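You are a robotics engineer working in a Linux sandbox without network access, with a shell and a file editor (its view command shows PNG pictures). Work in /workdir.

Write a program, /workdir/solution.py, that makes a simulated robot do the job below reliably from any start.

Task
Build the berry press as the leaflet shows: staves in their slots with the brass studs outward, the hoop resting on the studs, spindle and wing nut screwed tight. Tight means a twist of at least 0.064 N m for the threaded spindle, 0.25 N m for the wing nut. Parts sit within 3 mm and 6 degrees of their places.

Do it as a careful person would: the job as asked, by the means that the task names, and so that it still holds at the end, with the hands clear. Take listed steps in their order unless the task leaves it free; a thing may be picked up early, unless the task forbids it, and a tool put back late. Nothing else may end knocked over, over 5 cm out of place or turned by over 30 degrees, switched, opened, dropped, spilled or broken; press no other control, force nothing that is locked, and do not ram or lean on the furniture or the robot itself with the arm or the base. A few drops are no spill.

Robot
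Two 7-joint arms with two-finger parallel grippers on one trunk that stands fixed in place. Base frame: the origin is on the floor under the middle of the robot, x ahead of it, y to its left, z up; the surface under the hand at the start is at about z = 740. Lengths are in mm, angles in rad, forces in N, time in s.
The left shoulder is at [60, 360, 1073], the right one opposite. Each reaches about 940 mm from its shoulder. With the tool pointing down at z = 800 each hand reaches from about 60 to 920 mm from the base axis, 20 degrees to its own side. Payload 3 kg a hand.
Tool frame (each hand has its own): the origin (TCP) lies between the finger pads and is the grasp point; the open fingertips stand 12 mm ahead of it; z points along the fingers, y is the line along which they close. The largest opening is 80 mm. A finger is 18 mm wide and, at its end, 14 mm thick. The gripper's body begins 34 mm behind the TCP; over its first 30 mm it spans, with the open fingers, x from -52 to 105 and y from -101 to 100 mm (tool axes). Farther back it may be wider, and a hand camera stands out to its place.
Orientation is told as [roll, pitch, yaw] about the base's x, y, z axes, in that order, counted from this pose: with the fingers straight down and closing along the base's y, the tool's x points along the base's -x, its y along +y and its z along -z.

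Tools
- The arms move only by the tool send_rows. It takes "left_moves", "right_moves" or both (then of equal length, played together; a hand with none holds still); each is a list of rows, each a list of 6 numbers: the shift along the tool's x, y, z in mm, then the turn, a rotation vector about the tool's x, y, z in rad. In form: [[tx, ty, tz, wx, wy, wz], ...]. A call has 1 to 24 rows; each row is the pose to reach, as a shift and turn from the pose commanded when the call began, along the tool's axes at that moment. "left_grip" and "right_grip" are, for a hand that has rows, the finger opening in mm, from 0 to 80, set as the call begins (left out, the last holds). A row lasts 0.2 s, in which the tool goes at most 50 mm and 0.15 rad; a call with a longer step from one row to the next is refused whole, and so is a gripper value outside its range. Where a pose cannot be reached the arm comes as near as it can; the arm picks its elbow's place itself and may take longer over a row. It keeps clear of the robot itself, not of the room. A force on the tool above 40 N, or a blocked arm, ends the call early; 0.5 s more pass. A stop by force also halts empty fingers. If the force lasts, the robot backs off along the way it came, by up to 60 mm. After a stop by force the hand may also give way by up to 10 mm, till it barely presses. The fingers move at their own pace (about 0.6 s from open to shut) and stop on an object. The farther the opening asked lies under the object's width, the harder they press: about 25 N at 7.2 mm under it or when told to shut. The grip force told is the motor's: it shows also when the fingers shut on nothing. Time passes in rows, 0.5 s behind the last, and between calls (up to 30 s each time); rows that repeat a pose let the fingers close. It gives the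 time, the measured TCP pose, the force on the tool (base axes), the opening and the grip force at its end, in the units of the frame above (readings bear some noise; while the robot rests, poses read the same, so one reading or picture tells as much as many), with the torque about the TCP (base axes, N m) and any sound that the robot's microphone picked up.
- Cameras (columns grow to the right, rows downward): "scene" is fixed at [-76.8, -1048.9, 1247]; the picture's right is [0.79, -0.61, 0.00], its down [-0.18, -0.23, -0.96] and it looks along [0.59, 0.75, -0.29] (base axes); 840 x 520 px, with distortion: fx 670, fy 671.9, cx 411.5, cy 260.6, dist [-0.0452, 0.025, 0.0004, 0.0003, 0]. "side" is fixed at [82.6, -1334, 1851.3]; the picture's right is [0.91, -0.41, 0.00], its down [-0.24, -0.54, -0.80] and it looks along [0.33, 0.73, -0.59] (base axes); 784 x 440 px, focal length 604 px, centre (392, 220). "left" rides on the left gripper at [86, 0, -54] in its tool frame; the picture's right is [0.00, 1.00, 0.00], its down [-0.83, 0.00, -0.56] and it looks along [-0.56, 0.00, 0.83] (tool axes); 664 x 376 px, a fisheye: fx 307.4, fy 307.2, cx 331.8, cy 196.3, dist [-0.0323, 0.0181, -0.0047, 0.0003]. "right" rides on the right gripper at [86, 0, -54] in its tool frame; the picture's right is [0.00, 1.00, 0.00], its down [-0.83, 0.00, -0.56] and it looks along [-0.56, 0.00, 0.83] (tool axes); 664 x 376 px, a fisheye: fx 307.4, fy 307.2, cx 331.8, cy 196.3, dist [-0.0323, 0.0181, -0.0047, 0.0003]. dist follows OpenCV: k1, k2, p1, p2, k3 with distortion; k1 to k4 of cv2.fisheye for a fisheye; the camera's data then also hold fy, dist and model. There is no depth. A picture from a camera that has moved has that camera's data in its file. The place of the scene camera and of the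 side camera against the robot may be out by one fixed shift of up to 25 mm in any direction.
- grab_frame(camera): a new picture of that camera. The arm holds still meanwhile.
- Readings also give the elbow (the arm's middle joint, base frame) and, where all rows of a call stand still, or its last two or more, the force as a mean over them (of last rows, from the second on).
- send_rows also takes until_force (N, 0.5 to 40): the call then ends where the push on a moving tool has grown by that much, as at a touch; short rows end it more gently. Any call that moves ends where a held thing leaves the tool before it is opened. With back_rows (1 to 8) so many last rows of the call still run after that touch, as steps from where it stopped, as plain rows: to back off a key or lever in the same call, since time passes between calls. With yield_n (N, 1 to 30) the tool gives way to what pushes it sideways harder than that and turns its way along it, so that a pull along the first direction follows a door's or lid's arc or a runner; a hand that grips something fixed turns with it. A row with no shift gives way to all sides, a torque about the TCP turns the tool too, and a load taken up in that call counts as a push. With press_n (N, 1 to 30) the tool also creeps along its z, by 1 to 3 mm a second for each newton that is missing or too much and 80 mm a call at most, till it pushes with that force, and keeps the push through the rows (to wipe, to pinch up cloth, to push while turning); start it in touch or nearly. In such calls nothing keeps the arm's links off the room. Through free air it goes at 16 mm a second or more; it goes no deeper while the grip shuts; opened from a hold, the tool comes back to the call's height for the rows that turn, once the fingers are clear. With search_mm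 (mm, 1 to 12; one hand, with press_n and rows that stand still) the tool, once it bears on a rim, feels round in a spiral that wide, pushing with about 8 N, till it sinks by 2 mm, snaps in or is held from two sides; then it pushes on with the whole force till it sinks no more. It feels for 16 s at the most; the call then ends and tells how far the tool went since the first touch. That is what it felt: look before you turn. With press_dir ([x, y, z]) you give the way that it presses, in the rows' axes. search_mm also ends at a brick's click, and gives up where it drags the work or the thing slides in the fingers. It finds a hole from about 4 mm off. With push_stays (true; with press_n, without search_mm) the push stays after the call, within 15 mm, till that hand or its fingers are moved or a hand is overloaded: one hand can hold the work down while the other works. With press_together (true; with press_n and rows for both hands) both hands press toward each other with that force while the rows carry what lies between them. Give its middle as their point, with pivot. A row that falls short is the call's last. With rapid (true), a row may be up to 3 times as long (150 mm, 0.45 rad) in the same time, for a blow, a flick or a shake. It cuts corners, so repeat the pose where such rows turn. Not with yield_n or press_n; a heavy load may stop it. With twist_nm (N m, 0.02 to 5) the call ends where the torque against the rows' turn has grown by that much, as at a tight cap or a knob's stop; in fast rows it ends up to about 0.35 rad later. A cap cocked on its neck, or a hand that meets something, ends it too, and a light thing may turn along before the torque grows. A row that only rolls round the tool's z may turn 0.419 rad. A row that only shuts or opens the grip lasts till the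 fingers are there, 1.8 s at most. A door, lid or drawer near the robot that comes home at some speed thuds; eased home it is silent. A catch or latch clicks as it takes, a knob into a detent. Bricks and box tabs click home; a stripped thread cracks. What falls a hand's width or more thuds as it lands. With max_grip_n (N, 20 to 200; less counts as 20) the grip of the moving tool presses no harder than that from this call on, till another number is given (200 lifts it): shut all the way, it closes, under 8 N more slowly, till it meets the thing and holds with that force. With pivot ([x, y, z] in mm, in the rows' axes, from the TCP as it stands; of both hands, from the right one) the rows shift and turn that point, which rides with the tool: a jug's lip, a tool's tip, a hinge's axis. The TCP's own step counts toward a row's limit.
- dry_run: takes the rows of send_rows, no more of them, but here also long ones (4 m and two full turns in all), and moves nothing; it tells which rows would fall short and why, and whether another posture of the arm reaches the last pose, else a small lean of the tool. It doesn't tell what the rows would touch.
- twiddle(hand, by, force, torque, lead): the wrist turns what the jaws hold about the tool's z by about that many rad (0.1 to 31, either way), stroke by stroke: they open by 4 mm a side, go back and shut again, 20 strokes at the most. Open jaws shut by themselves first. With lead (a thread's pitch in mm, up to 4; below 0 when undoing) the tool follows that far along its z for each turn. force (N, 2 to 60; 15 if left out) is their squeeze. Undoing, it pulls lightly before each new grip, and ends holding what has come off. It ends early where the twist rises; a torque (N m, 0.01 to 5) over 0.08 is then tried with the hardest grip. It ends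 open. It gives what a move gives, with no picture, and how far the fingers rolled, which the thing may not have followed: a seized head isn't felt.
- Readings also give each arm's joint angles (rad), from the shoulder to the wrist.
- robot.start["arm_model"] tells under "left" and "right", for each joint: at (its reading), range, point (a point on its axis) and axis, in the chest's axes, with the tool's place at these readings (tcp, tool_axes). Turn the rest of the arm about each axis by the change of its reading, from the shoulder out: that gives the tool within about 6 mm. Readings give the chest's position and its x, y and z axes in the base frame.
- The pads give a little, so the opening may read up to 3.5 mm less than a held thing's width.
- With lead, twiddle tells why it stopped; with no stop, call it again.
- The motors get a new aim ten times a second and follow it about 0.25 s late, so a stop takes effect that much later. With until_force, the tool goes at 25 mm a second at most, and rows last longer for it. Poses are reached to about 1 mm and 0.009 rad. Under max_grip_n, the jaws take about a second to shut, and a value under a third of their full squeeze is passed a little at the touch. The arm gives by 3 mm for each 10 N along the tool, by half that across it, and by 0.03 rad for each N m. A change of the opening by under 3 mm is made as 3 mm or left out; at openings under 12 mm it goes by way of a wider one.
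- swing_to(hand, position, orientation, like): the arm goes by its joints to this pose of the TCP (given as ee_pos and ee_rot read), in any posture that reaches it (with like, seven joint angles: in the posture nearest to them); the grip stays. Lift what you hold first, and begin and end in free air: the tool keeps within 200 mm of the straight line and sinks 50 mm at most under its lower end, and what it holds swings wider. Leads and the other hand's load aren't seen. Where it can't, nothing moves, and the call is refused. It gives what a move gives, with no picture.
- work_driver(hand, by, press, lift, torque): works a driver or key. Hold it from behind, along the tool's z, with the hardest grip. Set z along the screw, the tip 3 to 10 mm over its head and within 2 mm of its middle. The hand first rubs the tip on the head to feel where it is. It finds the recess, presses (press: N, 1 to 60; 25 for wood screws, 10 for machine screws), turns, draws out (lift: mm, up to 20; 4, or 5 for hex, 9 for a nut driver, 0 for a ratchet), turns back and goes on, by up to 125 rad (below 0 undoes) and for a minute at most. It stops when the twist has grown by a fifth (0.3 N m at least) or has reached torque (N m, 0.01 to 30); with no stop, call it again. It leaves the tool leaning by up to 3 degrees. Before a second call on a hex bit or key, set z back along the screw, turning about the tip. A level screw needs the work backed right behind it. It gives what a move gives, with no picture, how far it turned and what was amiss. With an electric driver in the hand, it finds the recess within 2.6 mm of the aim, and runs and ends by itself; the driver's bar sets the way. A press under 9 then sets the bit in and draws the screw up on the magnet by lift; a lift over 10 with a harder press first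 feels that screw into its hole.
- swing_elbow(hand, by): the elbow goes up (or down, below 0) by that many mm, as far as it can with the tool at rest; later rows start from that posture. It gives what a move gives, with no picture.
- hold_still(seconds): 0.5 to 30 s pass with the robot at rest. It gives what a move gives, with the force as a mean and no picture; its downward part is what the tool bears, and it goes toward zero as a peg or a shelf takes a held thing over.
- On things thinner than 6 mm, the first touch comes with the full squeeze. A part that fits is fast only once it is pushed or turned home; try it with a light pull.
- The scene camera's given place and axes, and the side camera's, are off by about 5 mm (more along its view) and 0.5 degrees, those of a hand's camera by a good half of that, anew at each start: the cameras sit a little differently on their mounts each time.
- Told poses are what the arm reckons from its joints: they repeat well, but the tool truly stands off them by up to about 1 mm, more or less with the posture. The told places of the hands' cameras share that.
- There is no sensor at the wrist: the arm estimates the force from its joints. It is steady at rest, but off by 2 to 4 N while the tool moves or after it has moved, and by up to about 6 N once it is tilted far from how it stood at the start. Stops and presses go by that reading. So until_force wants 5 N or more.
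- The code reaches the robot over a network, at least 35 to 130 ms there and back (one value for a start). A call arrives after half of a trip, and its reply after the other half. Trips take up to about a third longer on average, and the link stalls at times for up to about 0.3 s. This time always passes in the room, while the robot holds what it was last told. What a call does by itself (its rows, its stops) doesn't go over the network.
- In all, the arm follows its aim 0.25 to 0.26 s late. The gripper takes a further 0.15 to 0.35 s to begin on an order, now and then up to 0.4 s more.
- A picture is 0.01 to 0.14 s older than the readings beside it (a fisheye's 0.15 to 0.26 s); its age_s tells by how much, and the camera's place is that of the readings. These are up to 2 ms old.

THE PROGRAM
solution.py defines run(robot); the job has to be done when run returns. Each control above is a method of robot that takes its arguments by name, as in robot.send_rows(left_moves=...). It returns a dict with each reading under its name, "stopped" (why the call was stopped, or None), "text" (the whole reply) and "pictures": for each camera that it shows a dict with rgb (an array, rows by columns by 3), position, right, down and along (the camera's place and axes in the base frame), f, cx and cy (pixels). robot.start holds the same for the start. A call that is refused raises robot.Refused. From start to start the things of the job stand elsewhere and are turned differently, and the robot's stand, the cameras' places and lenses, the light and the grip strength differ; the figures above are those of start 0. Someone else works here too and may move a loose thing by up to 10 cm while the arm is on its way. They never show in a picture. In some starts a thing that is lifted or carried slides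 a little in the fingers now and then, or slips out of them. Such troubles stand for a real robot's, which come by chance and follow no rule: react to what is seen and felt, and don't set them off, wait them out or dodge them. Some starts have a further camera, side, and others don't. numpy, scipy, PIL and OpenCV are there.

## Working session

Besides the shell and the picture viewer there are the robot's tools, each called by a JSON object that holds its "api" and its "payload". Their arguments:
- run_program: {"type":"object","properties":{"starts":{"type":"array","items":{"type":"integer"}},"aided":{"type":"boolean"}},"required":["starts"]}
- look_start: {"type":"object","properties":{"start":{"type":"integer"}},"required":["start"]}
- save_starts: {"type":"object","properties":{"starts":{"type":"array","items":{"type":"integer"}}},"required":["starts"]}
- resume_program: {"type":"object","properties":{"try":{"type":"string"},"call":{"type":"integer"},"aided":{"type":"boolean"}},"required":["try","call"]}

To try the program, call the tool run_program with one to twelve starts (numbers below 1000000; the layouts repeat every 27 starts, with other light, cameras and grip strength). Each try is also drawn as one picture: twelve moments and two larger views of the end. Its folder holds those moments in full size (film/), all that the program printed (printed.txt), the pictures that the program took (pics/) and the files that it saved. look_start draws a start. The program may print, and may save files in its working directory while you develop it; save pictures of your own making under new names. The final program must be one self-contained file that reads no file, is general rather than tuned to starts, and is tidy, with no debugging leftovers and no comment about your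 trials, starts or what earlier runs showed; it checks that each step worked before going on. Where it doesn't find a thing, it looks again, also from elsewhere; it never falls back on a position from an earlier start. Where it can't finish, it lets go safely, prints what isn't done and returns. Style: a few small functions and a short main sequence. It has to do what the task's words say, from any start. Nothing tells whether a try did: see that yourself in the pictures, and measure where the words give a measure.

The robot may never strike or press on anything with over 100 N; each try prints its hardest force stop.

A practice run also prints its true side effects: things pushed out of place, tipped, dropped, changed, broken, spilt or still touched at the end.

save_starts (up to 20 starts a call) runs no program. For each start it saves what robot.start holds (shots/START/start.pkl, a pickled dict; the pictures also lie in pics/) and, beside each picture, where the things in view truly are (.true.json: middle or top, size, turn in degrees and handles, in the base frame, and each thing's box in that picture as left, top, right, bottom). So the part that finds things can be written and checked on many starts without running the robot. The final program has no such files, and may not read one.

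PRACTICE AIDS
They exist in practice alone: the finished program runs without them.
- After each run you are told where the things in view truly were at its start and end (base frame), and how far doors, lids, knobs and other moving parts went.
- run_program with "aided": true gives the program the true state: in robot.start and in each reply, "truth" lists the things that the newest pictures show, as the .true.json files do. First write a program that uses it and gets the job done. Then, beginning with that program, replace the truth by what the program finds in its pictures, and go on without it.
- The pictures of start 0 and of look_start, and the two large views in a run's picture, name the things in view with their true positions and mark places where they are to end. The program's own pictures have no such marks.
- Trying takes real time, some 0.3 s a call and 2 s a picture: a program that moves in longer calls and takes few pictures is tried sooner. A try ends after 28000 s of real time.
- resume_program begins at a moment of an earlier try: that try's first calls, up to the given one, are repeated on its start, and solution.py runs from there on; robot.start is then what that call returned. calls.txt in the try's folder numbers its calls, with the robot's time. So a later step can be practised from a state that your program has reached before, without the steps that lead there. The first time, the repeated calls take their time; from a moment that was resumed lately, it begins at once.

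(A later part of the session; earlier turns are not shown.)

```bash
cd /workdir; ls; wc -l src/*
```

```text
G.pkl
base.py
collect.py
dev.py
eng0.py
hooks.py
mont.py
old
pics
runs
shots
show.py
solution.py
src
start0
summ.py
t1.py
t2.py
t3.py
t4.py
t5.py
v
vis0.py
  113 src/a_geometry.py
  100 src/c_vision.py
   70 src/d_hand.py
  283 total
```

```bash
cd /workdir; cat src/a_geometry.py src/c_vision.py src/d_hand.py
```

```text
"""Builds the berry press. Lengths are in mm, angles in rad; a pose is a 4 x 4 matrix."""
import itertools

import cv2
import numpy as np
from numpy.linalg import inv, norm
from scipy.optimize import least_squares
from scipy.spatial.transform import Rotation

PI = np.pi
AFAR = np.array([0, 1000, 0])


# ---------------------------------------------------------------- poses and solids

def pose(position=(0, 0, 0), turn=(0, 0, 0)):
    matrix = np.eye(4)
    matrix[:3, :3] = cv2.Rodrigues(np.array(turn, float))[0]
    matrix[:3, 3] = position
    return matrix


def shift(x=0, y=0, z=0):
    return pose((x, y, z))


def turn(x=0, y=0, z=0):
    return pose(turn=(x, y, z))


def moved(frame, points):
    return points @ frame[:3, :3].T + frame[:3, 3]


def as_row(step):
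    return np.r_[step[:3, 3], Rotation.from_matrix(step[:3, :3]).as_rotvec()]


def around(count):
    return np.arange(count) * 2 * PI / count


def line(start, end, step):
    """Edge elements along a line; each is a point and a second one just beside it."""
    start, span = np.array(start, float), np.subtract(end, start)
    count = max(1, int(norm(span) / step))
    shares = (np.arange(count)[:, None] + [1, 1.01]) / (count + 1)
    return start + shares[..., None] * span


def circle(radius, z, step):
    angles = around(max(12, int(2 * PI * radius / step)))[:, None] + [0, 0.01]
    return np.stack([radius * np.cos(angles), radius * np.sin(angles), np.full_like(angles, z)], -1)


def chain(corners, step):
    return np.vstack([line(a, b, step) for a, b in zip(corners, corners[1:])])


class Box:
    def __init__(self, *spans, at=np.eye(4)):
        self.spans, self.at, self.back = np.sort(np.array(spans, float)), at, inv(at)

    def own_axes(self, points):
        return points

    def distance(self, points):
        """Signed distance of points from the surface."""
        local = self.own_axes(moved(self.back, points))
        beyond = np.maximum(self.spans[:, 0] - local, local - self.spans[:, 1])
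        return norm(np.maximum(beyond, 0), axis=-1) + np.minimum(beyond.max(-1), 0)

    def edges(self, eye, step):
        pairs = itertools.combinations(itertools.product(*self.spans), 2)
        return moved(self.at, np.vstack([line(a, b, step) for a, b in pairs if np.not_equal(a, b).sum() == 1]))


class Tube(Box):
    """Given by its span of radii and its span of heights; a rod's radii start below zero."""

    def own_axes(self, points):
        return np.stack([np.hypot(points[..., 0], points[..., 1]), points[..., 2]], -1)

    def edges(self, eye, step):
        radii, heights = self.spans
        x, y, _ = moved(self.back, eye)
        grazing = np.arccos(min(1, radii[1] / np.hypot(x, y)))
        side = line((radii[1], 0, heights[0]), (radii[1], 0, heights[1]), step)
        sides = [moved(turn(z=np.arctan2(y, x) + angle), side) for angle in (grazing, -grazing)]
        return moved(self.at, np.vstack([circle(r, z, step) for r in radii if r > 0 for z in heights] + sides))


class Shape:
    """A thing made of solids; marks are further edges, and blunt solids show none of their own."""
    SIGHT = np.r_[np.arange(0.6, 8, 1.2), np.arange(8, 130, 2.4)][:, None]

    def __init__(self, *sharp, blunt=(), marks=(), step=3):
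        self.sharp, self.solids, self.marks, self.step = sharp, [*sharp, *blunt], list(marks), step
        self.points = np.vstack([solid.edges(AFAR, 5)[:, 0] for solid in self.solids] or [np.zeros((0, 3))])

    def edges(self, eye):
        return np.vstack([solid.edges(eye, self.step) for solid in self.sharp] + self.marks)

    def distance(self, points):
        return np.min([solid.distance(points) for solid in self.solids], 0)

    def outline(self, eye):
        """The edge elements that the thing itself does not hide from the eye."""
        edges = self.edges(eye)
        if not self.solids:
            return edges
        rays = eye - edges[:, :1]
        return edges[self.distance(edges[:, :1] + rays / norm(rays, axis=-1, keepdims=True) * self.SIGHT).min(1) > -0.25]


# ---------------------------------------------------------------- vision

class View:
    """One picture of a hand camera, with the pose and opening of that hand."""

    def __init__(self, picture, tool, opening, mount):
        self.tool, self.opening, self.camera = tool, opening, tool @ mount
        self.focus = np.array([picture["f"], picture["fy"]], np.float32)
        self.centre = np.array([picture["cx"], picture["cy"]], np.float32)
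        self.lens = [float(k) for k in picture["dist"]]
        light = (picture["rgb"].astype(np.float32) / 255) ** 2.2
        self.light = cv2.GaussianBlur(light * (0.15 / np.percentile(light[:, 100:-100, 0], 50)), (0, 0), 0.6)
        self.usable = np.zeros(light.shape[:2], np.uint8)
        cv2.circle(self.usable, (light.shape[1] // 2, light.shape[0] // 2), 322, 1, -1)
        self.usable[:4] = self.usable[-4:] = self.usable[:, :20] = self.usable[:, -20:] = 0
        self.responses = None

    def pixels(self, points):
        """Where points given in the camera's axes lie in the picture."""
        radius = np.hypot(points[..., 0], points[..., 1]) + 1e-6
        angle = np.arctan2(radius, points[..., 2])
        square, (a, b, c, d) = np.minimum(angle * angle, 2), self.lens
        scale = angle * (1 + square * (a + square * (b + square * (c + square * d)))) / radius
        return points[..., :2] * scale[..., None] * self.focus + self.centre

    def read(self, image, pixels, *layer):
        column = np.clip(pixels[..., 0] + 0.5, 0, self.usable.shape[1] - 1).astype(int)
        row = np.clip(pixels[..., 1] + 0.5, 0, self.usable.shape[0] - 1).astype(int)
        return image[(*layer, row, column)]

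    def hide(self, shape, place):
        """Marks the part of the picture that a thing covers as unusable."""
        for solid in shape.solids:
            points = moved(inv(self.camera) @ place, solid.edges(AFAR, 5)[:, 0])
            hull = cv2.convexHull(np.round(self.pixels(points)).astype(np.int32))
            cv2.fillConvexPoly(self.usable, hull, 0)
            cv2.polylines(self.usable, [hull], True, 0, 4)

    def match(self, edges, window):
        """For edge elements in the camera's axes: the nearest edge in the picture, its normal and strength."""
        ends = self.pixels(edges)
        spot, along = ends[:, 0], ends[:, 1] - ends[:, 0]
        along /= norm(along, axis=1, keepdims=True) + 1e-12
        across = along[:, ::-1] * (-1, 1)
        steps = np.arange(-window - 1, window + 1.01, 0.25)
        grid = spot[:, None] + across[:, None] * steps[:, None]
        profile = np.mean([cv2.remap(self.light, (grid + side * along[:, None]).astype(np.float32), None, cv2.INTER_CUBIC)
                           for side in (-1.5, 0, 1.5)], 0)
        level = np.sqrt(np.maximum(profile.mean(1, keepdims=True), 0) + 0.003)
        slope = 11 * norm((profile[:, 4:] - profile[:, :-4]) / level, axis=2)
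        before, middle, after, steps = slope[:, :-2], slope[:, 1:-1], slope[:, 2:], steps[3:-3]
        peaks = (middle >= before) & (middle > after) & (middle > 0.25)
        best = np.arange(len(spot)), (peaks * np.minimum(middle, 1.2) * np.exp(-(steps / window) ** 2)).argmax(1)
        bend = np.minimum(before[best] - 2 * middle[best] + after[best], -1e-9)
        offset = steps[best[1]] + 0.25 * np.clip(0.5 * (before[best] - after[best]) / bend, -1, 1)
        return spot + across * offset[:, None], across, peaks[best] * np.minimum(middle[best], 1)

    def visible(self, shape, place):
        """The edge elements of a thing, placed in the camera's axes, that the picture can show."""
        edges = shape.outline(inv(place)[:3, 3])
        return edges[self.read(self.usable, self.pixels(moved(place, edges[:, 0]))) > 0]


def fit(sightings, spread, windows=(5, 3, 2, 1.5, 1.5)):
    """Finds the values x that lay the shapes' edges on the pictures' edges.

    A sighting is (view, shape, place), where place(x) is the shape's pose in the camera's axes;
    spread tells how far each value is expected to lie from zero. Gives x and the share of edges that agree.
    """
    spread = np.array(spread, float)
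    x = np.zeros(len(spread))
    for window in windows:
        found = []
        for view, shape, place in sightings:
            edges = view.visible(shape, place(x * spread))
            if len(edges) < 12:
                return x * spread, 0
            found.append((view, place, edges[:, 0], *view.match(moved(place(x * spread), edges), window)))
        strength = np.concatenate([entry[-1] for entry in found])

        def misses(x):
            return np.concatenate([((view.pixels(moved(place(x * spread), points)) - spots) * across).sum(1)
                                   for view, place, points, spots, across, _ in found])

        for _ in range(3):
            miss = misses(x)
            slopes = np.array([(misses(x + nudge) - miss) / 1e-3 for nudge in 1e-3 * np.eye(len(x))])
            weighted = slopes * strength / (1 + (4 * miss / window) ** 2) / 0.6 ** 2
            x = x - np.linalg.solve(weighted @ slopes.T + np.eye(len(x)), weighted @ miss + x)
    return x * spread, np.mean(np.minimum(2 * strength, 1) / (1 + (misses(x) / 0.7) ** 4))


def refine(view, shape, guess, spread, frame=None, **options):
    """Corrects a thing's pose by shifts and turns along the axes of frame. Gives the pose and the agreement."""
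    frame = pose(guess[:3, 3]) if frame is None else frame
    ahead, rest = inv(view.camera) @ frame, inv(frame) @ guess
    x, agreement = fit([(view, shape, lambda x: ahead @ pose(x[:3], x[3:]) @ rest)], spread, **options)
    return frame @ pose(x[:3], x[3:]) @ rest, agreement


# ---------------------------------------------------------------- the hands

DOWN = turn(y=PI)


def swing_and_yaw(tool):
    """Splits an orientation into its lean from straight down and its turn about the vertical."""
    axis = np.cross([0, 0, -1], tool[:3, 2])
    swing = axis / (norm(axis) + 1e-9) * np.arctan2(norm(axis), -tool[2, 2])
    upright = inv(pose(turn=swing)) @ tool @ inv(DOWN)
    return swing, np.arctan2(upright[1, 0], upright[0, 0])


class Hand:
    def __init__(self, robot, side):
        self.robot, self.side, self.sign = robot, side, 1 if side == "left" else -1
        self.read(robot.start)
        self.aim = self.tool
        self.shoulder = np.add(robot.start["chest position"], robot.start["arm_model"][side]["point"][0])
        picture = robot.start["pictures"][side]
        axes = Rotation.from_matrix(np.transpose([picture[axis] for axis in ("right", "down", "along")]))
        self.mount = inv(self.tool) @ pose(picture["position"], axes.as_rotvec())
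        self.yaw = swing_and_yaw(self.tool)[1]

    def read(self, reply):
        axes = Rotation.from_euler("xyz", reply[self.side + "_ee_rot"])
        self.tool = pose(reply[self.side + "_ee_pos"], axes.as_rotvec()) @ DOWN
        self.opening = reply[self.side + "_width"]
        return reply

    def send(self, poses, grip=None, **options):
        """Runs through the poses, one row each. Tells why that was cut short, if it was."""
        if grip is not None:
            options[self.side + "_grip"] = float(np.clip(grip, 0, 80))
        options[self.side + "_moves"] = [as_row(inv(self.aim) @ target).tolist() for target in poses]
        stopped = self.read(self.robot.send_rows(**options))["stopped"]
        lag = as_row(inv(poses[-1]) @ self.tool)
        self.aim = self.tool if stopped or norm(lag[:3]) > 2 or norm(lag[3:]) > 0.02 else poses[-1]
        return stopped

    def wound(self, tool):
        """The hand's turn about the vertical, counted from the middle of the wrist's range."""
        x, y, _ = tool[:3, 3] - self.shoulder
        middle = np.arctan2(y, x) - self.sign * PI / 4
        return (swing_and_yaw(tool)[1] - middle + PI) % (2 * PI) - PI

    def move(self, *targets, pace=40, grip=None, **options):
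        """Goes to the poses along straight lines. Tells why that was cut short, if it was."""
        rows, start = [], self.aim
        for target in targets:
            (swing, yaw), (end_swing, end_yaw) = swing_and_yaw(start), swing_and_yaw(target)
            spin = (end_yaw - yaw + PI) % (2 * PI) - PI
            if abs(spin) > 0.3:
                spin += 2 * PI * np.round((self.wound(target) - self.wound(start) - spin) / (2 * PI))
            way = target[:3, 3] - start[:3, 3]
            count = int(max(norm(way) / pace, (abs(spin) + norm(end_swing - swing)) / 0.145)) + 1
            rows += [pose(start[:3, 3] + way * share, swing + (end_swing - swing) * share) @ turn(z=yaw + spin * share) @ DOWN
                     for share in np.arange(1, count + 1) / count]
            start = target
        for first in range(0, len(rows), 24):
            stopped = self.send(rows[first:first + 24], grip, **options)
            if stopped:
                return stopped

    def look(self):
        self.read(self.robot.hold_still(seconds=0.5))
        picture = self.robot.grab_frame(camera=self.side)["pictures"][self.side]
        return View(picture, self.tool, self.opening, self.mount)
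```

```bash
cd /workdir; cat dev.py t2.py t4.py t5.py hooks.py collect.py
```

```text
import glob,pickle,json,time,sys
exec(open('/workdir/src/a_geometry.py').read())
import os
for _f in ('b_things','c_vision'):
    if os.path.exists(f'/workdir/src/{_f}.py'): exec(compile(open(f'/workdir/src/{_f}.py').read(),_f,'exec'))
np.set_printoptions(precision=3,suppress=True,linewidth=170)
def toolof(rep,side):
    T=np.eye(4); T[:3,:3]=Rotation.from_euler('xyz',rep[side+'_ee_rot']).as_matrix()@np.diag([-1.,1,-1]); T[:3,3]=rep[side+'_ee_pos']; return T
def camof(p):
    T=np.eye(4); u,_,vt=np.linalg.svd(np.array([p['right'],p['down'],p['along']],float).T); T[:3,:3]=u@vt; T[:3,3]=p['position']; return T
def overlay(v,things,size=500,half=None,label=None,rgb=None):
    uv=np.vstack([v.pixels(moved(inv(v.camera)@T,v.visible(s,inv(v.camera)@T)[:,0])) for s,T in things]+[np.zeros((0,2))])
    if not len(uv): uv=np.array([[332.,188]])
    c=(uv.min(0)+uv.max(0))/2; half=half or max((uv.max(0)-uv.min(0)).max()/2+12,25); sc=size/2/half
    M=np.array([[-sc,0,size/2+sc*c[0]],[0,-sc,size/2+sc*c[1]]])
    im=cv2.warpAffine(topic(v),M,(size,size),flags=cv2.INTER_CUBIC)
    for p in uv@M[:,:2].T+M[:,2]: cv2.circle(im,(int(p[0]*16),int(p[1]*16)),14,(0,255,0),-1,cv2.LINE_AA,4)
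    if label: cv2.putText(im,label,(4,16),0,.5,(0,0,0),3); cv2.putText(im,label,(4,16),0,.5,(0,255,255),1)
    return im
def topic(v): return (np.clip(v.light*1.7,0,1)**(1/2.2)*255).astype(np.uint8)[:,:,::-1].copy()
def sheet(ims,out='v/a.png',n=3):
    ims=list(ims)
    while len(ims)%n: ims.append(ims[0]*0)
    cv2.imwrite(out,np.vstack([np.hstack(ims[i:i+n]) for i in range(0,len(ims),n)]))
def loadv(f,mount=None):
    d=pickle.load(open(f,'rb')); p=d['picture']; p['rgb']=cv2.imdecode(p['rgb'],1)
    v=View(p,d['tool'],d['opening'],d['mount'] if mount is None else mount); v.pic=p; v.mount=d['mount']; return v
def truth(s):
    T={}
    for f in glob.glob(f'/workdir/shots/{s%27}/pics/*.true.json'):
        for t in json.load(open(f))['things']: T[(t['name'],tuple(t['centre']))]=t
    return list(T.values())
RUNS={55:'runs/015_start55',**{s:f'runs/016_start{s}' for s in (57,60,61,70,73)}}
def refv(s,i):
    M={(a,b):m for a,b,m in pickle.load(open('/workdir/G.pkl','rb'))[1]}
    return loadv(RUNS[s]+'/view%03d.pkl'%i,M[(s,4 if i<10 else 15)])
def ortho(v,x0,x1,y0,y1,z,res=.5,grid=50):
    X,Y=np.meshgrid(np.arange(x1,x0,-res),np.arange(y1,y0,-res),indexing='ij'); P=np.stack([X,Y,X*0+z],-1)
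    uv=v.pixels(moved(inv(v.camera),P)).astype(np.float32); im=cv2.remap(topic(v),uv,None,cv2.INTER_CUBIC)
    for x in range(x0//grid*grid,x1,grid):
        r=int((x1-x)/res); cv2.putText(im,str(x),(0,r),0,.45,(255,255,0),1)
        for y in range(y0//grid*grid,y1,grid): cv2.drawMarker(im,(int((y1-y)/res),r),(255,255,0),0,7)
    for y in range(y0//grid*grid,y1,grid): cv2.putText(im,str(y),(int((y1-y)/res),12),0,.45,(255,255,0),1)
    return im
from dev import *
NOM=pose((86,0,-54))@np.array([[0,-.827,-.562,0],[1,0,0,0],[0,-.562,.827,0],[0,0,0,1]]); u,_,vt=np.linalg.svd(NOM[:3,:3]); NOM[:3,:3]=u@vt
def pads(w,g):
    xf,xb,y1,y2,z0,z1,y3=g
    E=[]
    for s in (1,-1):
        E+= [chain([(xf,s*(w/2+2),z1),(xf,s*(w/2+y1),z1),(xf,s*(w/2+y2),z0),(xb,s*(w/2+y3),z0),(xb,s*(w/2+2),z0)],1.2)]
    return Shape(marks=E)
G=np.array([9,-9,10.3,10.3,-6,12,10.3])
def coarse(v,sh):
    gray=np.log(v.light.mean(2)+.01)
    # darkness inside the pads against the outside
    g=np.arange(-14,14.1,1.); D=np.stack(np.meshgrid(g,g,g),-1).reshape(-1,3)
    w=v.opening/2
    ins=np.array([(x,s*(w+y),z) for s in(1,-1) for x,y,z in [(9,8.8,-4),(9,8.8,3),(9,8.8,10.5),(9,4,10.5),(3,8.8,-6),(-6,8.8,-6),(-7,4,-6)]])
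    out=np.array([(x,s*(w+y),z) for s in(1,-1) for x,y,z in [(9,12,-4),(9,12,3),(9,12,10.5),(9,4,13.5),(3,12,-7.5),(-6,12,-7.5),(-9,4,-8)]])
    f=lambda P:v.read(gray,v.pixels(moved(inv(NOM),P+D[:,None])))
    sc=np.minimum(f(out)-f(ins),1).mean(1); return D[sc.argmax()],sc.max()
if __name__=='__main__':
  V=[];X=[]
  for s in range(40):
    st=pickle.load(open(f'shots/{s}/start.pkl','rb'))
    for side in ('left','right'):
        v=View(st['pictures'][side],np.eye(4),80,NOM); sh=pads(80,G)
        d,sc=coarse(v,sh)
        T,q=refine(v,sh,pose(d),[3,3,3,.005,.005,.005],frame=pose((86,0,-54)))
        V.append((v,T)); X.append(np.r_[as_row(inv(pose((86,0,-54)))@inv(T)@pose((86,0,-54))),sc,q])
  X=np.array(X); print(X.mean(0),X.std(0),X.min(0),X.max(0),sep='\n'); print(X[54:56])
  pickle.dump(V,open('/tmp/V.pkl','wb'))
  sheet([overlay(v,[(Shape(marks=pads(80,G).marks[:1]),T)],size=400) for v,T in V[:12]],n=4)
from dev import *
from t2 import NOM,coarse
from scipy.linalg import block_diag
def fingers(w):
    return Shape(blunt=[b for s in (1,-1) for b in (Box((-9,9),(s*w/2,s*(w/2+14)),(-9,10)),Box((-10,10),(s*(w/2+7),s*(w/2+17)),(-15,-6)),Box((-11,11),(s*(w/2+8),s*(w/2+27)),(-40,-15)))])
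def seg(C,ns):
    C=np.array(C,float); return np.vstack([a+((np.arange(n)[:,None]+[1,1.01])/(n+1))[...,None]*(b-a) for a,b,n in zip(C,C[1:],ns)])
def pads(w,g):
    xf,xb,y1,y2,z0,z1,y3,zb,xt=g
    return np.vstack([seg([(xf,s*(w/2+2),z1),(xf,s*(w/2+y1),z1),(xt,s*(w/2+y2),z0),(xb,s*(w/2+y3),zb),(xb,s*(w/2+2),zb)],(6,13,12,5)) for s in (1,-1)])
def circ(r,z,n):
    a=around(n)[:,None]+[0,.01]; return np.stack([r*np.cos(a),r*np.sin(a),a*0+z],-1)
def pan(g):
    R,Ri,Ro,ri,h,a,b,w,rh,fl=g
    S=seg([(a,-w,h),(b,-w,h),(b,w,h),(a,w,h),(a,-w,h)],(2,5,2,5))
    return np.vstack([circ(R,54,100),circ(Ri,54,100),circ(Ro,h,80),circ(ri,h,60),circ(rh,fl,12)]+[moved(turn(z=np.radians(18+36*k)),S) for k in range(10)])
GP=np.array([85.7,81.8,61.8,41.4,52.2,45.5,56.4,13,6.4,33.3]); GF=np.array([8.15,-8.15,9.35,9.5,-4.3,9.9,7.6,-6,8.15])
PANS=Shape(blunt=[Tube((81.8,85.7),(20,54)),Tube((41.4,61.8),(20,52.2))],marks=[pan(GP)])
F=pose((86,0,-54))
def truth(s):
    T={}
    for f in glob.glob(f'shots/{s%27}/pics/*.true.json'):
        for t in json.load(open(f))['things']: T[(t['name'],tuple(t['centre']))]=t
    return list(T.values())
def pantruth(s):
    t=[t for t in truth(s) if 'pan' in t['name']][0]; a=np.radians(t['yaw']-90)
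    return shift(*t['centre'][:2],740)@turn(z=a)@shift(-15.5)
RUNS={55:'runs/015_start55',**{s:f'runs/016_start{s}' for s in (57,60,61,70,73)}}
if __name__=='__main__':
  sets=[]
  for s,d in RUNS.items():
    for first in (4,15):
        V=[loadv(d+'/view%03d.pkl'%i,NOM) for i in range(first,first+6)]
        v=V[0]; dd,_=coarse(v,None)
        T,q=refine(v,Shape(marks=[pads(v.opening,GF)]),v.tool@pose(dd+[0,0,1]),[3,3,3,.005,.005,.005],frame=v.tool@F)
        mount=inv(inv(v.tool)@T)@NOM
        for v in V: v.camera=v.tool@mount; v.hide(fingers(v.opening),v.tool)
        P0=pantruth(s)
        P0,q2=refine(V[1],PANS,P0,[3,3,3,.01,.01,.05],windows=(8,6,4,3,2))
        P0=pose(P0[:3,3],(0,0,as_row(P0)[5]))
        mk=lambda v:(lambda x:inv(v.tool@mount@pose(x[:3],x[3:6]))@P0@pose(x[6:9],x[9:12]))
        x,q3=fit([(v,PANS,mk(v)) for v in V],[3,3,3,.005,.005,.005,3,3,3,.002,.002,.03])
        mount=mount@pose(x[:3],x[3:6]); P0=P0@pose(x[6:9],x[9:12])
        print(s,first,'q',round(q,2),round(q2,2),round(q3,2),x[:3],x[3:6]*1e3,as_row(P0)[:3],x[9:11]*1e3,'told',as_row(inv(NOM)@V[0].mount)[:3],flush=True)
        sets.append((s,first,mount,P0))
  pickle.dump(sets,open('/tmp/sets.pkl','wb'))
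from t4 import *
sets=pickle.load(open('/tmp/sets.pkl','rb')); D=[]
def pads(w,g):
    return np.vstack([seg(C*(1,s,1)+(0,s*w/2,0),(6,13,11,5)) for s,C in zip((1,-1),g.reshape(2,5,3))])
for s,first,mount,P0 in sets:
    V=[loadv(RUNS[s]+'/view%03d.pkl'%i,mount) for i in range(first,first+6)]
    for v in V: v.hide(fingers(v.opening),v.tool)
    D.append(dict(V=V,x=np.r_[as_row(inv(NOM)@mount),as_row(P0)[:3],0,0,as_row(P0)[5],np.zeros(36)]))
C=np.array([(8.8,2,9.3),(8.8,9.55,9.3),(9.3,9.3,-5.8),(-6.5,7.5,-7.2),(-6.5,2,-7.2)])
GP=np.array([86,82.2,62.1,41.7,52.2,45.7,56.65,13.1,6.6,33.4])
G=np.r_[C.ravel(),C.ravel(),GP]; nG=len(G); G0=G.copy(); SG=np.r_[np.tile([.5,.01,.5,.5,1,.5,1,1,1,1,1,1,1,.01,1],2),.01,np.ones(9)]; nx=48
def places(x,v,i):
    C=inv(NOM@pose(x[:3],x[3:6])); e=x[12+6*i:18+6*i]; return C, C@pose(e[:3],e[3:])@inv(v.tool)@pose(x[6:9],(x[9],x[10],0))@turn(z=x[11])
for win in (3,2,1.5,1.5,1.5):
    for d in D:
        d['o']=[]
        for i,v in enumerate(d['V']):
            A,B=places(d['x'],v,i); E=moved(B,pan(G[30:])); 
            eye=inv(B)[:3,3]; Ep=pan(G[30:]); rays=eye-Ep[:,:1]; ok=PANS.distance(Ep[:,:1]+rays/norm(rays,axis=-1,keepdims=True)*Shape.SIGHT).min(1)>-.6
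            o2=list(v.match(E,win)); o2[2]=o2[2]*ok*v.read(v.usable,v.pixels(E[:,0]))
            d['o'].append((v.match(moved(A,pads(v.opening,G[:30])),win),o2))
    for it in range(2):
        n=nG+nx*len(D); H=np.zeros((n,n)); b=np.zeros(n); RF=[];RP=[]
        for k,d in enumerate(D):
            def res(a,split=False):
                g,x=a[:nG],a[nG:]; out=[]; Pn=pan(g[30:])[:,0]
                for i,(v,(o1,o2)) in enumerate(zip(d['V'],d['o'])):
                    A,B=places(x,v,i)
                    out+=[((v.pixels(moved(A,pads(v.opening,g[:30])[:,0]))-o1[0])*o1[1]).sum(1),((v.pixels(moved(B,Pn))-o2[0])*o2[1]).sum(1)]
                if split: return out
                return np.concatenate(out+[x[:3]/3,x[3:6]/.005,[(x[8]-740)/.5],x[9:11]/.001,x[12:]/np.tile([.2,.2,.2,.001,.001,.001],6)])
            a=np.r_[G,d['x']]; r=res(a); J=np.array([(res(a+e)-r)/1e-5 for e in 1e-5*np.eye(len(a))])
            w=np.concatenate([np.r_[o1[2]*.5,o2[2]*.3] for o1,o2 in d['o']]); w=np.r_[w/(1+(4*r[:len(w)]/win)**2)/.3**2,np.ones(45)]
            idx=np.r_[:nG,nG+nx*k:nG+nx*k+nx]; H[np.ix_(idx,idx)]+=(J*w)@J.T; b[idx]+=(J*w)@r
            o=res(a,True); RF+=o[0::2]; RP+=[x[o2[2]>.3] for x,(o1,o2) in zip(o[1::2],d['o'])]
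        H[range(nG),range(nG)]+=1/SG**2; b[:nG]+=(G-G0)/SG**2
        st=-np.linalg.solve(H,b); G=G+st[:nG]
        for k,d in enumerate(D): d['x']=d['x']+st[nG+nx*k:nG+nx*k+nx]
    print(np.median(abs(np.array(RF))),np.median(abs(np.concatenate(RP))),flush=True)
print(G[:30].reshape(2,15),G[30:])
X=np.array([d['x'] for d in D]); X[:,[3,4,5,9,10]]*=1e3; print(np.round(X[:,[0,1,2,3,4,5,8,9,10]],2)); print(X.mean(0)[:12]); print(np.round(np.median(RF,0),2))
print(X[:,12:].reshape(-1,6).std(0)*[1,1,1,1e3,1e3,1e3],X[:,12:].reshape(-1,6).mean(0))
pickle.dump((G,[(s[0],s[1],NOM@pose(d['x'][:3],d['x'][3:6])) for s,d in zip(sets,D)]),open('/tmp/G.pkl','wb'))

# ---- development hooks
import pickle as _pk
np.set_printoptions(precision=2, suppress=True, linewidth=170)
_n = [0]
_init = View.__init__
def _vinit(self, picture, tool, opening, mount):
    _init(self, picture, tool, opening, mount); _n[0] += 1; self.n = _n[0]
    _pk.dump(dict(picture={k: (cv2.imencode('.png', v)[1] if k == 'rgb' else v) for k, v in picture.items()}, tool=tool, opening=opening, mount=mount), open('view%03d.pkl' % _n[0], 'wb'))
View.__init__ = _vinit
def run(robot):
    P=[t for t in robot.start['truth'] if 'pan' in t['name']][0]['centre']; py=P[1]
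    H={s:Hand(robot,s) for s in ('left','right')}
    at=lambda x,y,z,yaw=0,tilt=0: shift(x,y,z)@turn(z=yaw)@DOWN@turn(y=tilt)
    for s,h in H.items(): h.move(at(500,h.sign*480,1050))
    for s,h in H.items():
        g=h.sign
        h.move(at(660,g*80,1020),grip=80); h.look()
        for x,y in ([(600,290),(730,290),(680,170),(680,420)] if g<0 else [(610,260),(740,260)]):
            h.move(at(x,py+g*y,1000),grip=80); h.look()
        if CAL:
            for yaw,w in zip((-1.6,-.8,0,.8,1.6,2.8),(80,20,50,80,35,80)):
                h.move(at(700,py+g*30,940,-g*yaw),grip=w); h.look()
        h.move(at(500,g*480,1050))
```

```bash
cd /workdir; ls start0/pics runs shots | head -100; cat show.py summ.py mont.py; ls runs/016_start57
```

```text
runs:
002_start1
004_start0
005_start27
006_start27
007_start27
008_start27
009_start27
010_start27
011_start27
012_start27
013_start27
014_start55
014_start57
014_start60
014_start61
014_start70
014_start73
015_start55
016_start57
016_start60
016_start61
016_start70
016_start73

shots:
0
1
10
11
12
13
14
15
16
17
18
19
2
20
21
22
23
24
25
26
27
28
29
3
30
31
32
33
34
35
36
37
38
39
4
5
6
7
8
9

start0/pics:
000_left.json
000_left.png
000_right.json
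000_right.png
000_scene.json
000_scene.png
000_side.json
000_side.png
import pickle,sys,cv2,numpy as np,glob
# show.py out ncol scale files...
out,n,sc=sys.argv[1],int(sys.argv[2]),float(sys.argv[3])
ims=[]
for f in sys.argv[4:]:
    im=pickle.load(open(f,'rb'))['rgb'][:,:,::-1] if f.endswith('pkl') else cv2.imread(f)
    if im.shape[1]==664: im=im[::-1,::-1]
    if ims: im=cv2.resize(im,ims[0].shape[1::-1],interpolation=cv2.INTER_CUBIC)
    else: im=cv2.resize(im,None,fx=sc,fy=sc,interpolation=cv2.INTER_CUBIC if sc>1 else cv2.INTER_AREA)
    cv2.putText(im,f.split('/')[-1],(5,18),0,0.6,(0,255,255),1)
    ims.append(im)
while len(ims)%n: ims.append(ims[0]*0)
cv2.imwrite(out,np.vstack([np.hstack(ims[i:i+n]) for i in range(0,len(ims),n)]))
import json,glob,pickle,sys
for s in range(40):
    things={}
    try: st=pickle.load(open(f'shots/{s}/start.pkl','rb'))
    except: continue
    for f in glob.glob(f'shots/{s}/pics/*.true.json'):
        for t in json.load(open(f))['things']:
            things[(t['name'],tuple(t['centre']))]=t
    print('==',s,list(st['pictures']),st['left_ee_pos'],st['right_ee_pos'],st['chest position'], st['pictures']['scene']['position'])
    n=0
    for (nm,c),t in things.items():
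        if nm=='oak stave':
            n+=1
            if n>1: continue
        print('  ',nm,c,t['size'],t['yaw'],t['tilt'],t['foot_top_z'])
    print('   staves',n)
import pickle,sys,cv2,numpy as np
cam=sys.argv[1]; ids=[int(a) for a in sys.argv[3:]]
ims=[]
for s in ids:
    st=pickle.load(open(f'shots/{s}/start.pkl','rb'))
    im=st['pictures'][cam]['rgb'][:,:,::-1].copy()
    im=cv2.resize(im,(664,376)) if cam in('left','right') else cv2.resize(im,(840,520))
    cv2.putText(im,str(s),(10,25),0,0.8,(0,255,255),2)
    ims.append(im)
n=2 if cam in('scene','side') else 3
while len(ims)%n: ims.append(ims[0]*0)
cv2.imwrite(sys.argv[2],np.vstack([np.hstack(ims[i:i+n]) for i in range(0,len(ims),n)]))
calls.txt
film
film.png
pics
printed.txt
solution.py
view001.pkl
view002.pkl
view003.pkl
view004.pkl
view005.pkl
view006.pkl
view007.pkl
view008.pkl
view009.pkl
view010.pkl
view011.pkl
view012.pkl
view013.pkl
view014.pkl
view015.pkl
view016.pkl
view017.pkl
view018.pkl
view019.pkl
view020.pkl
```

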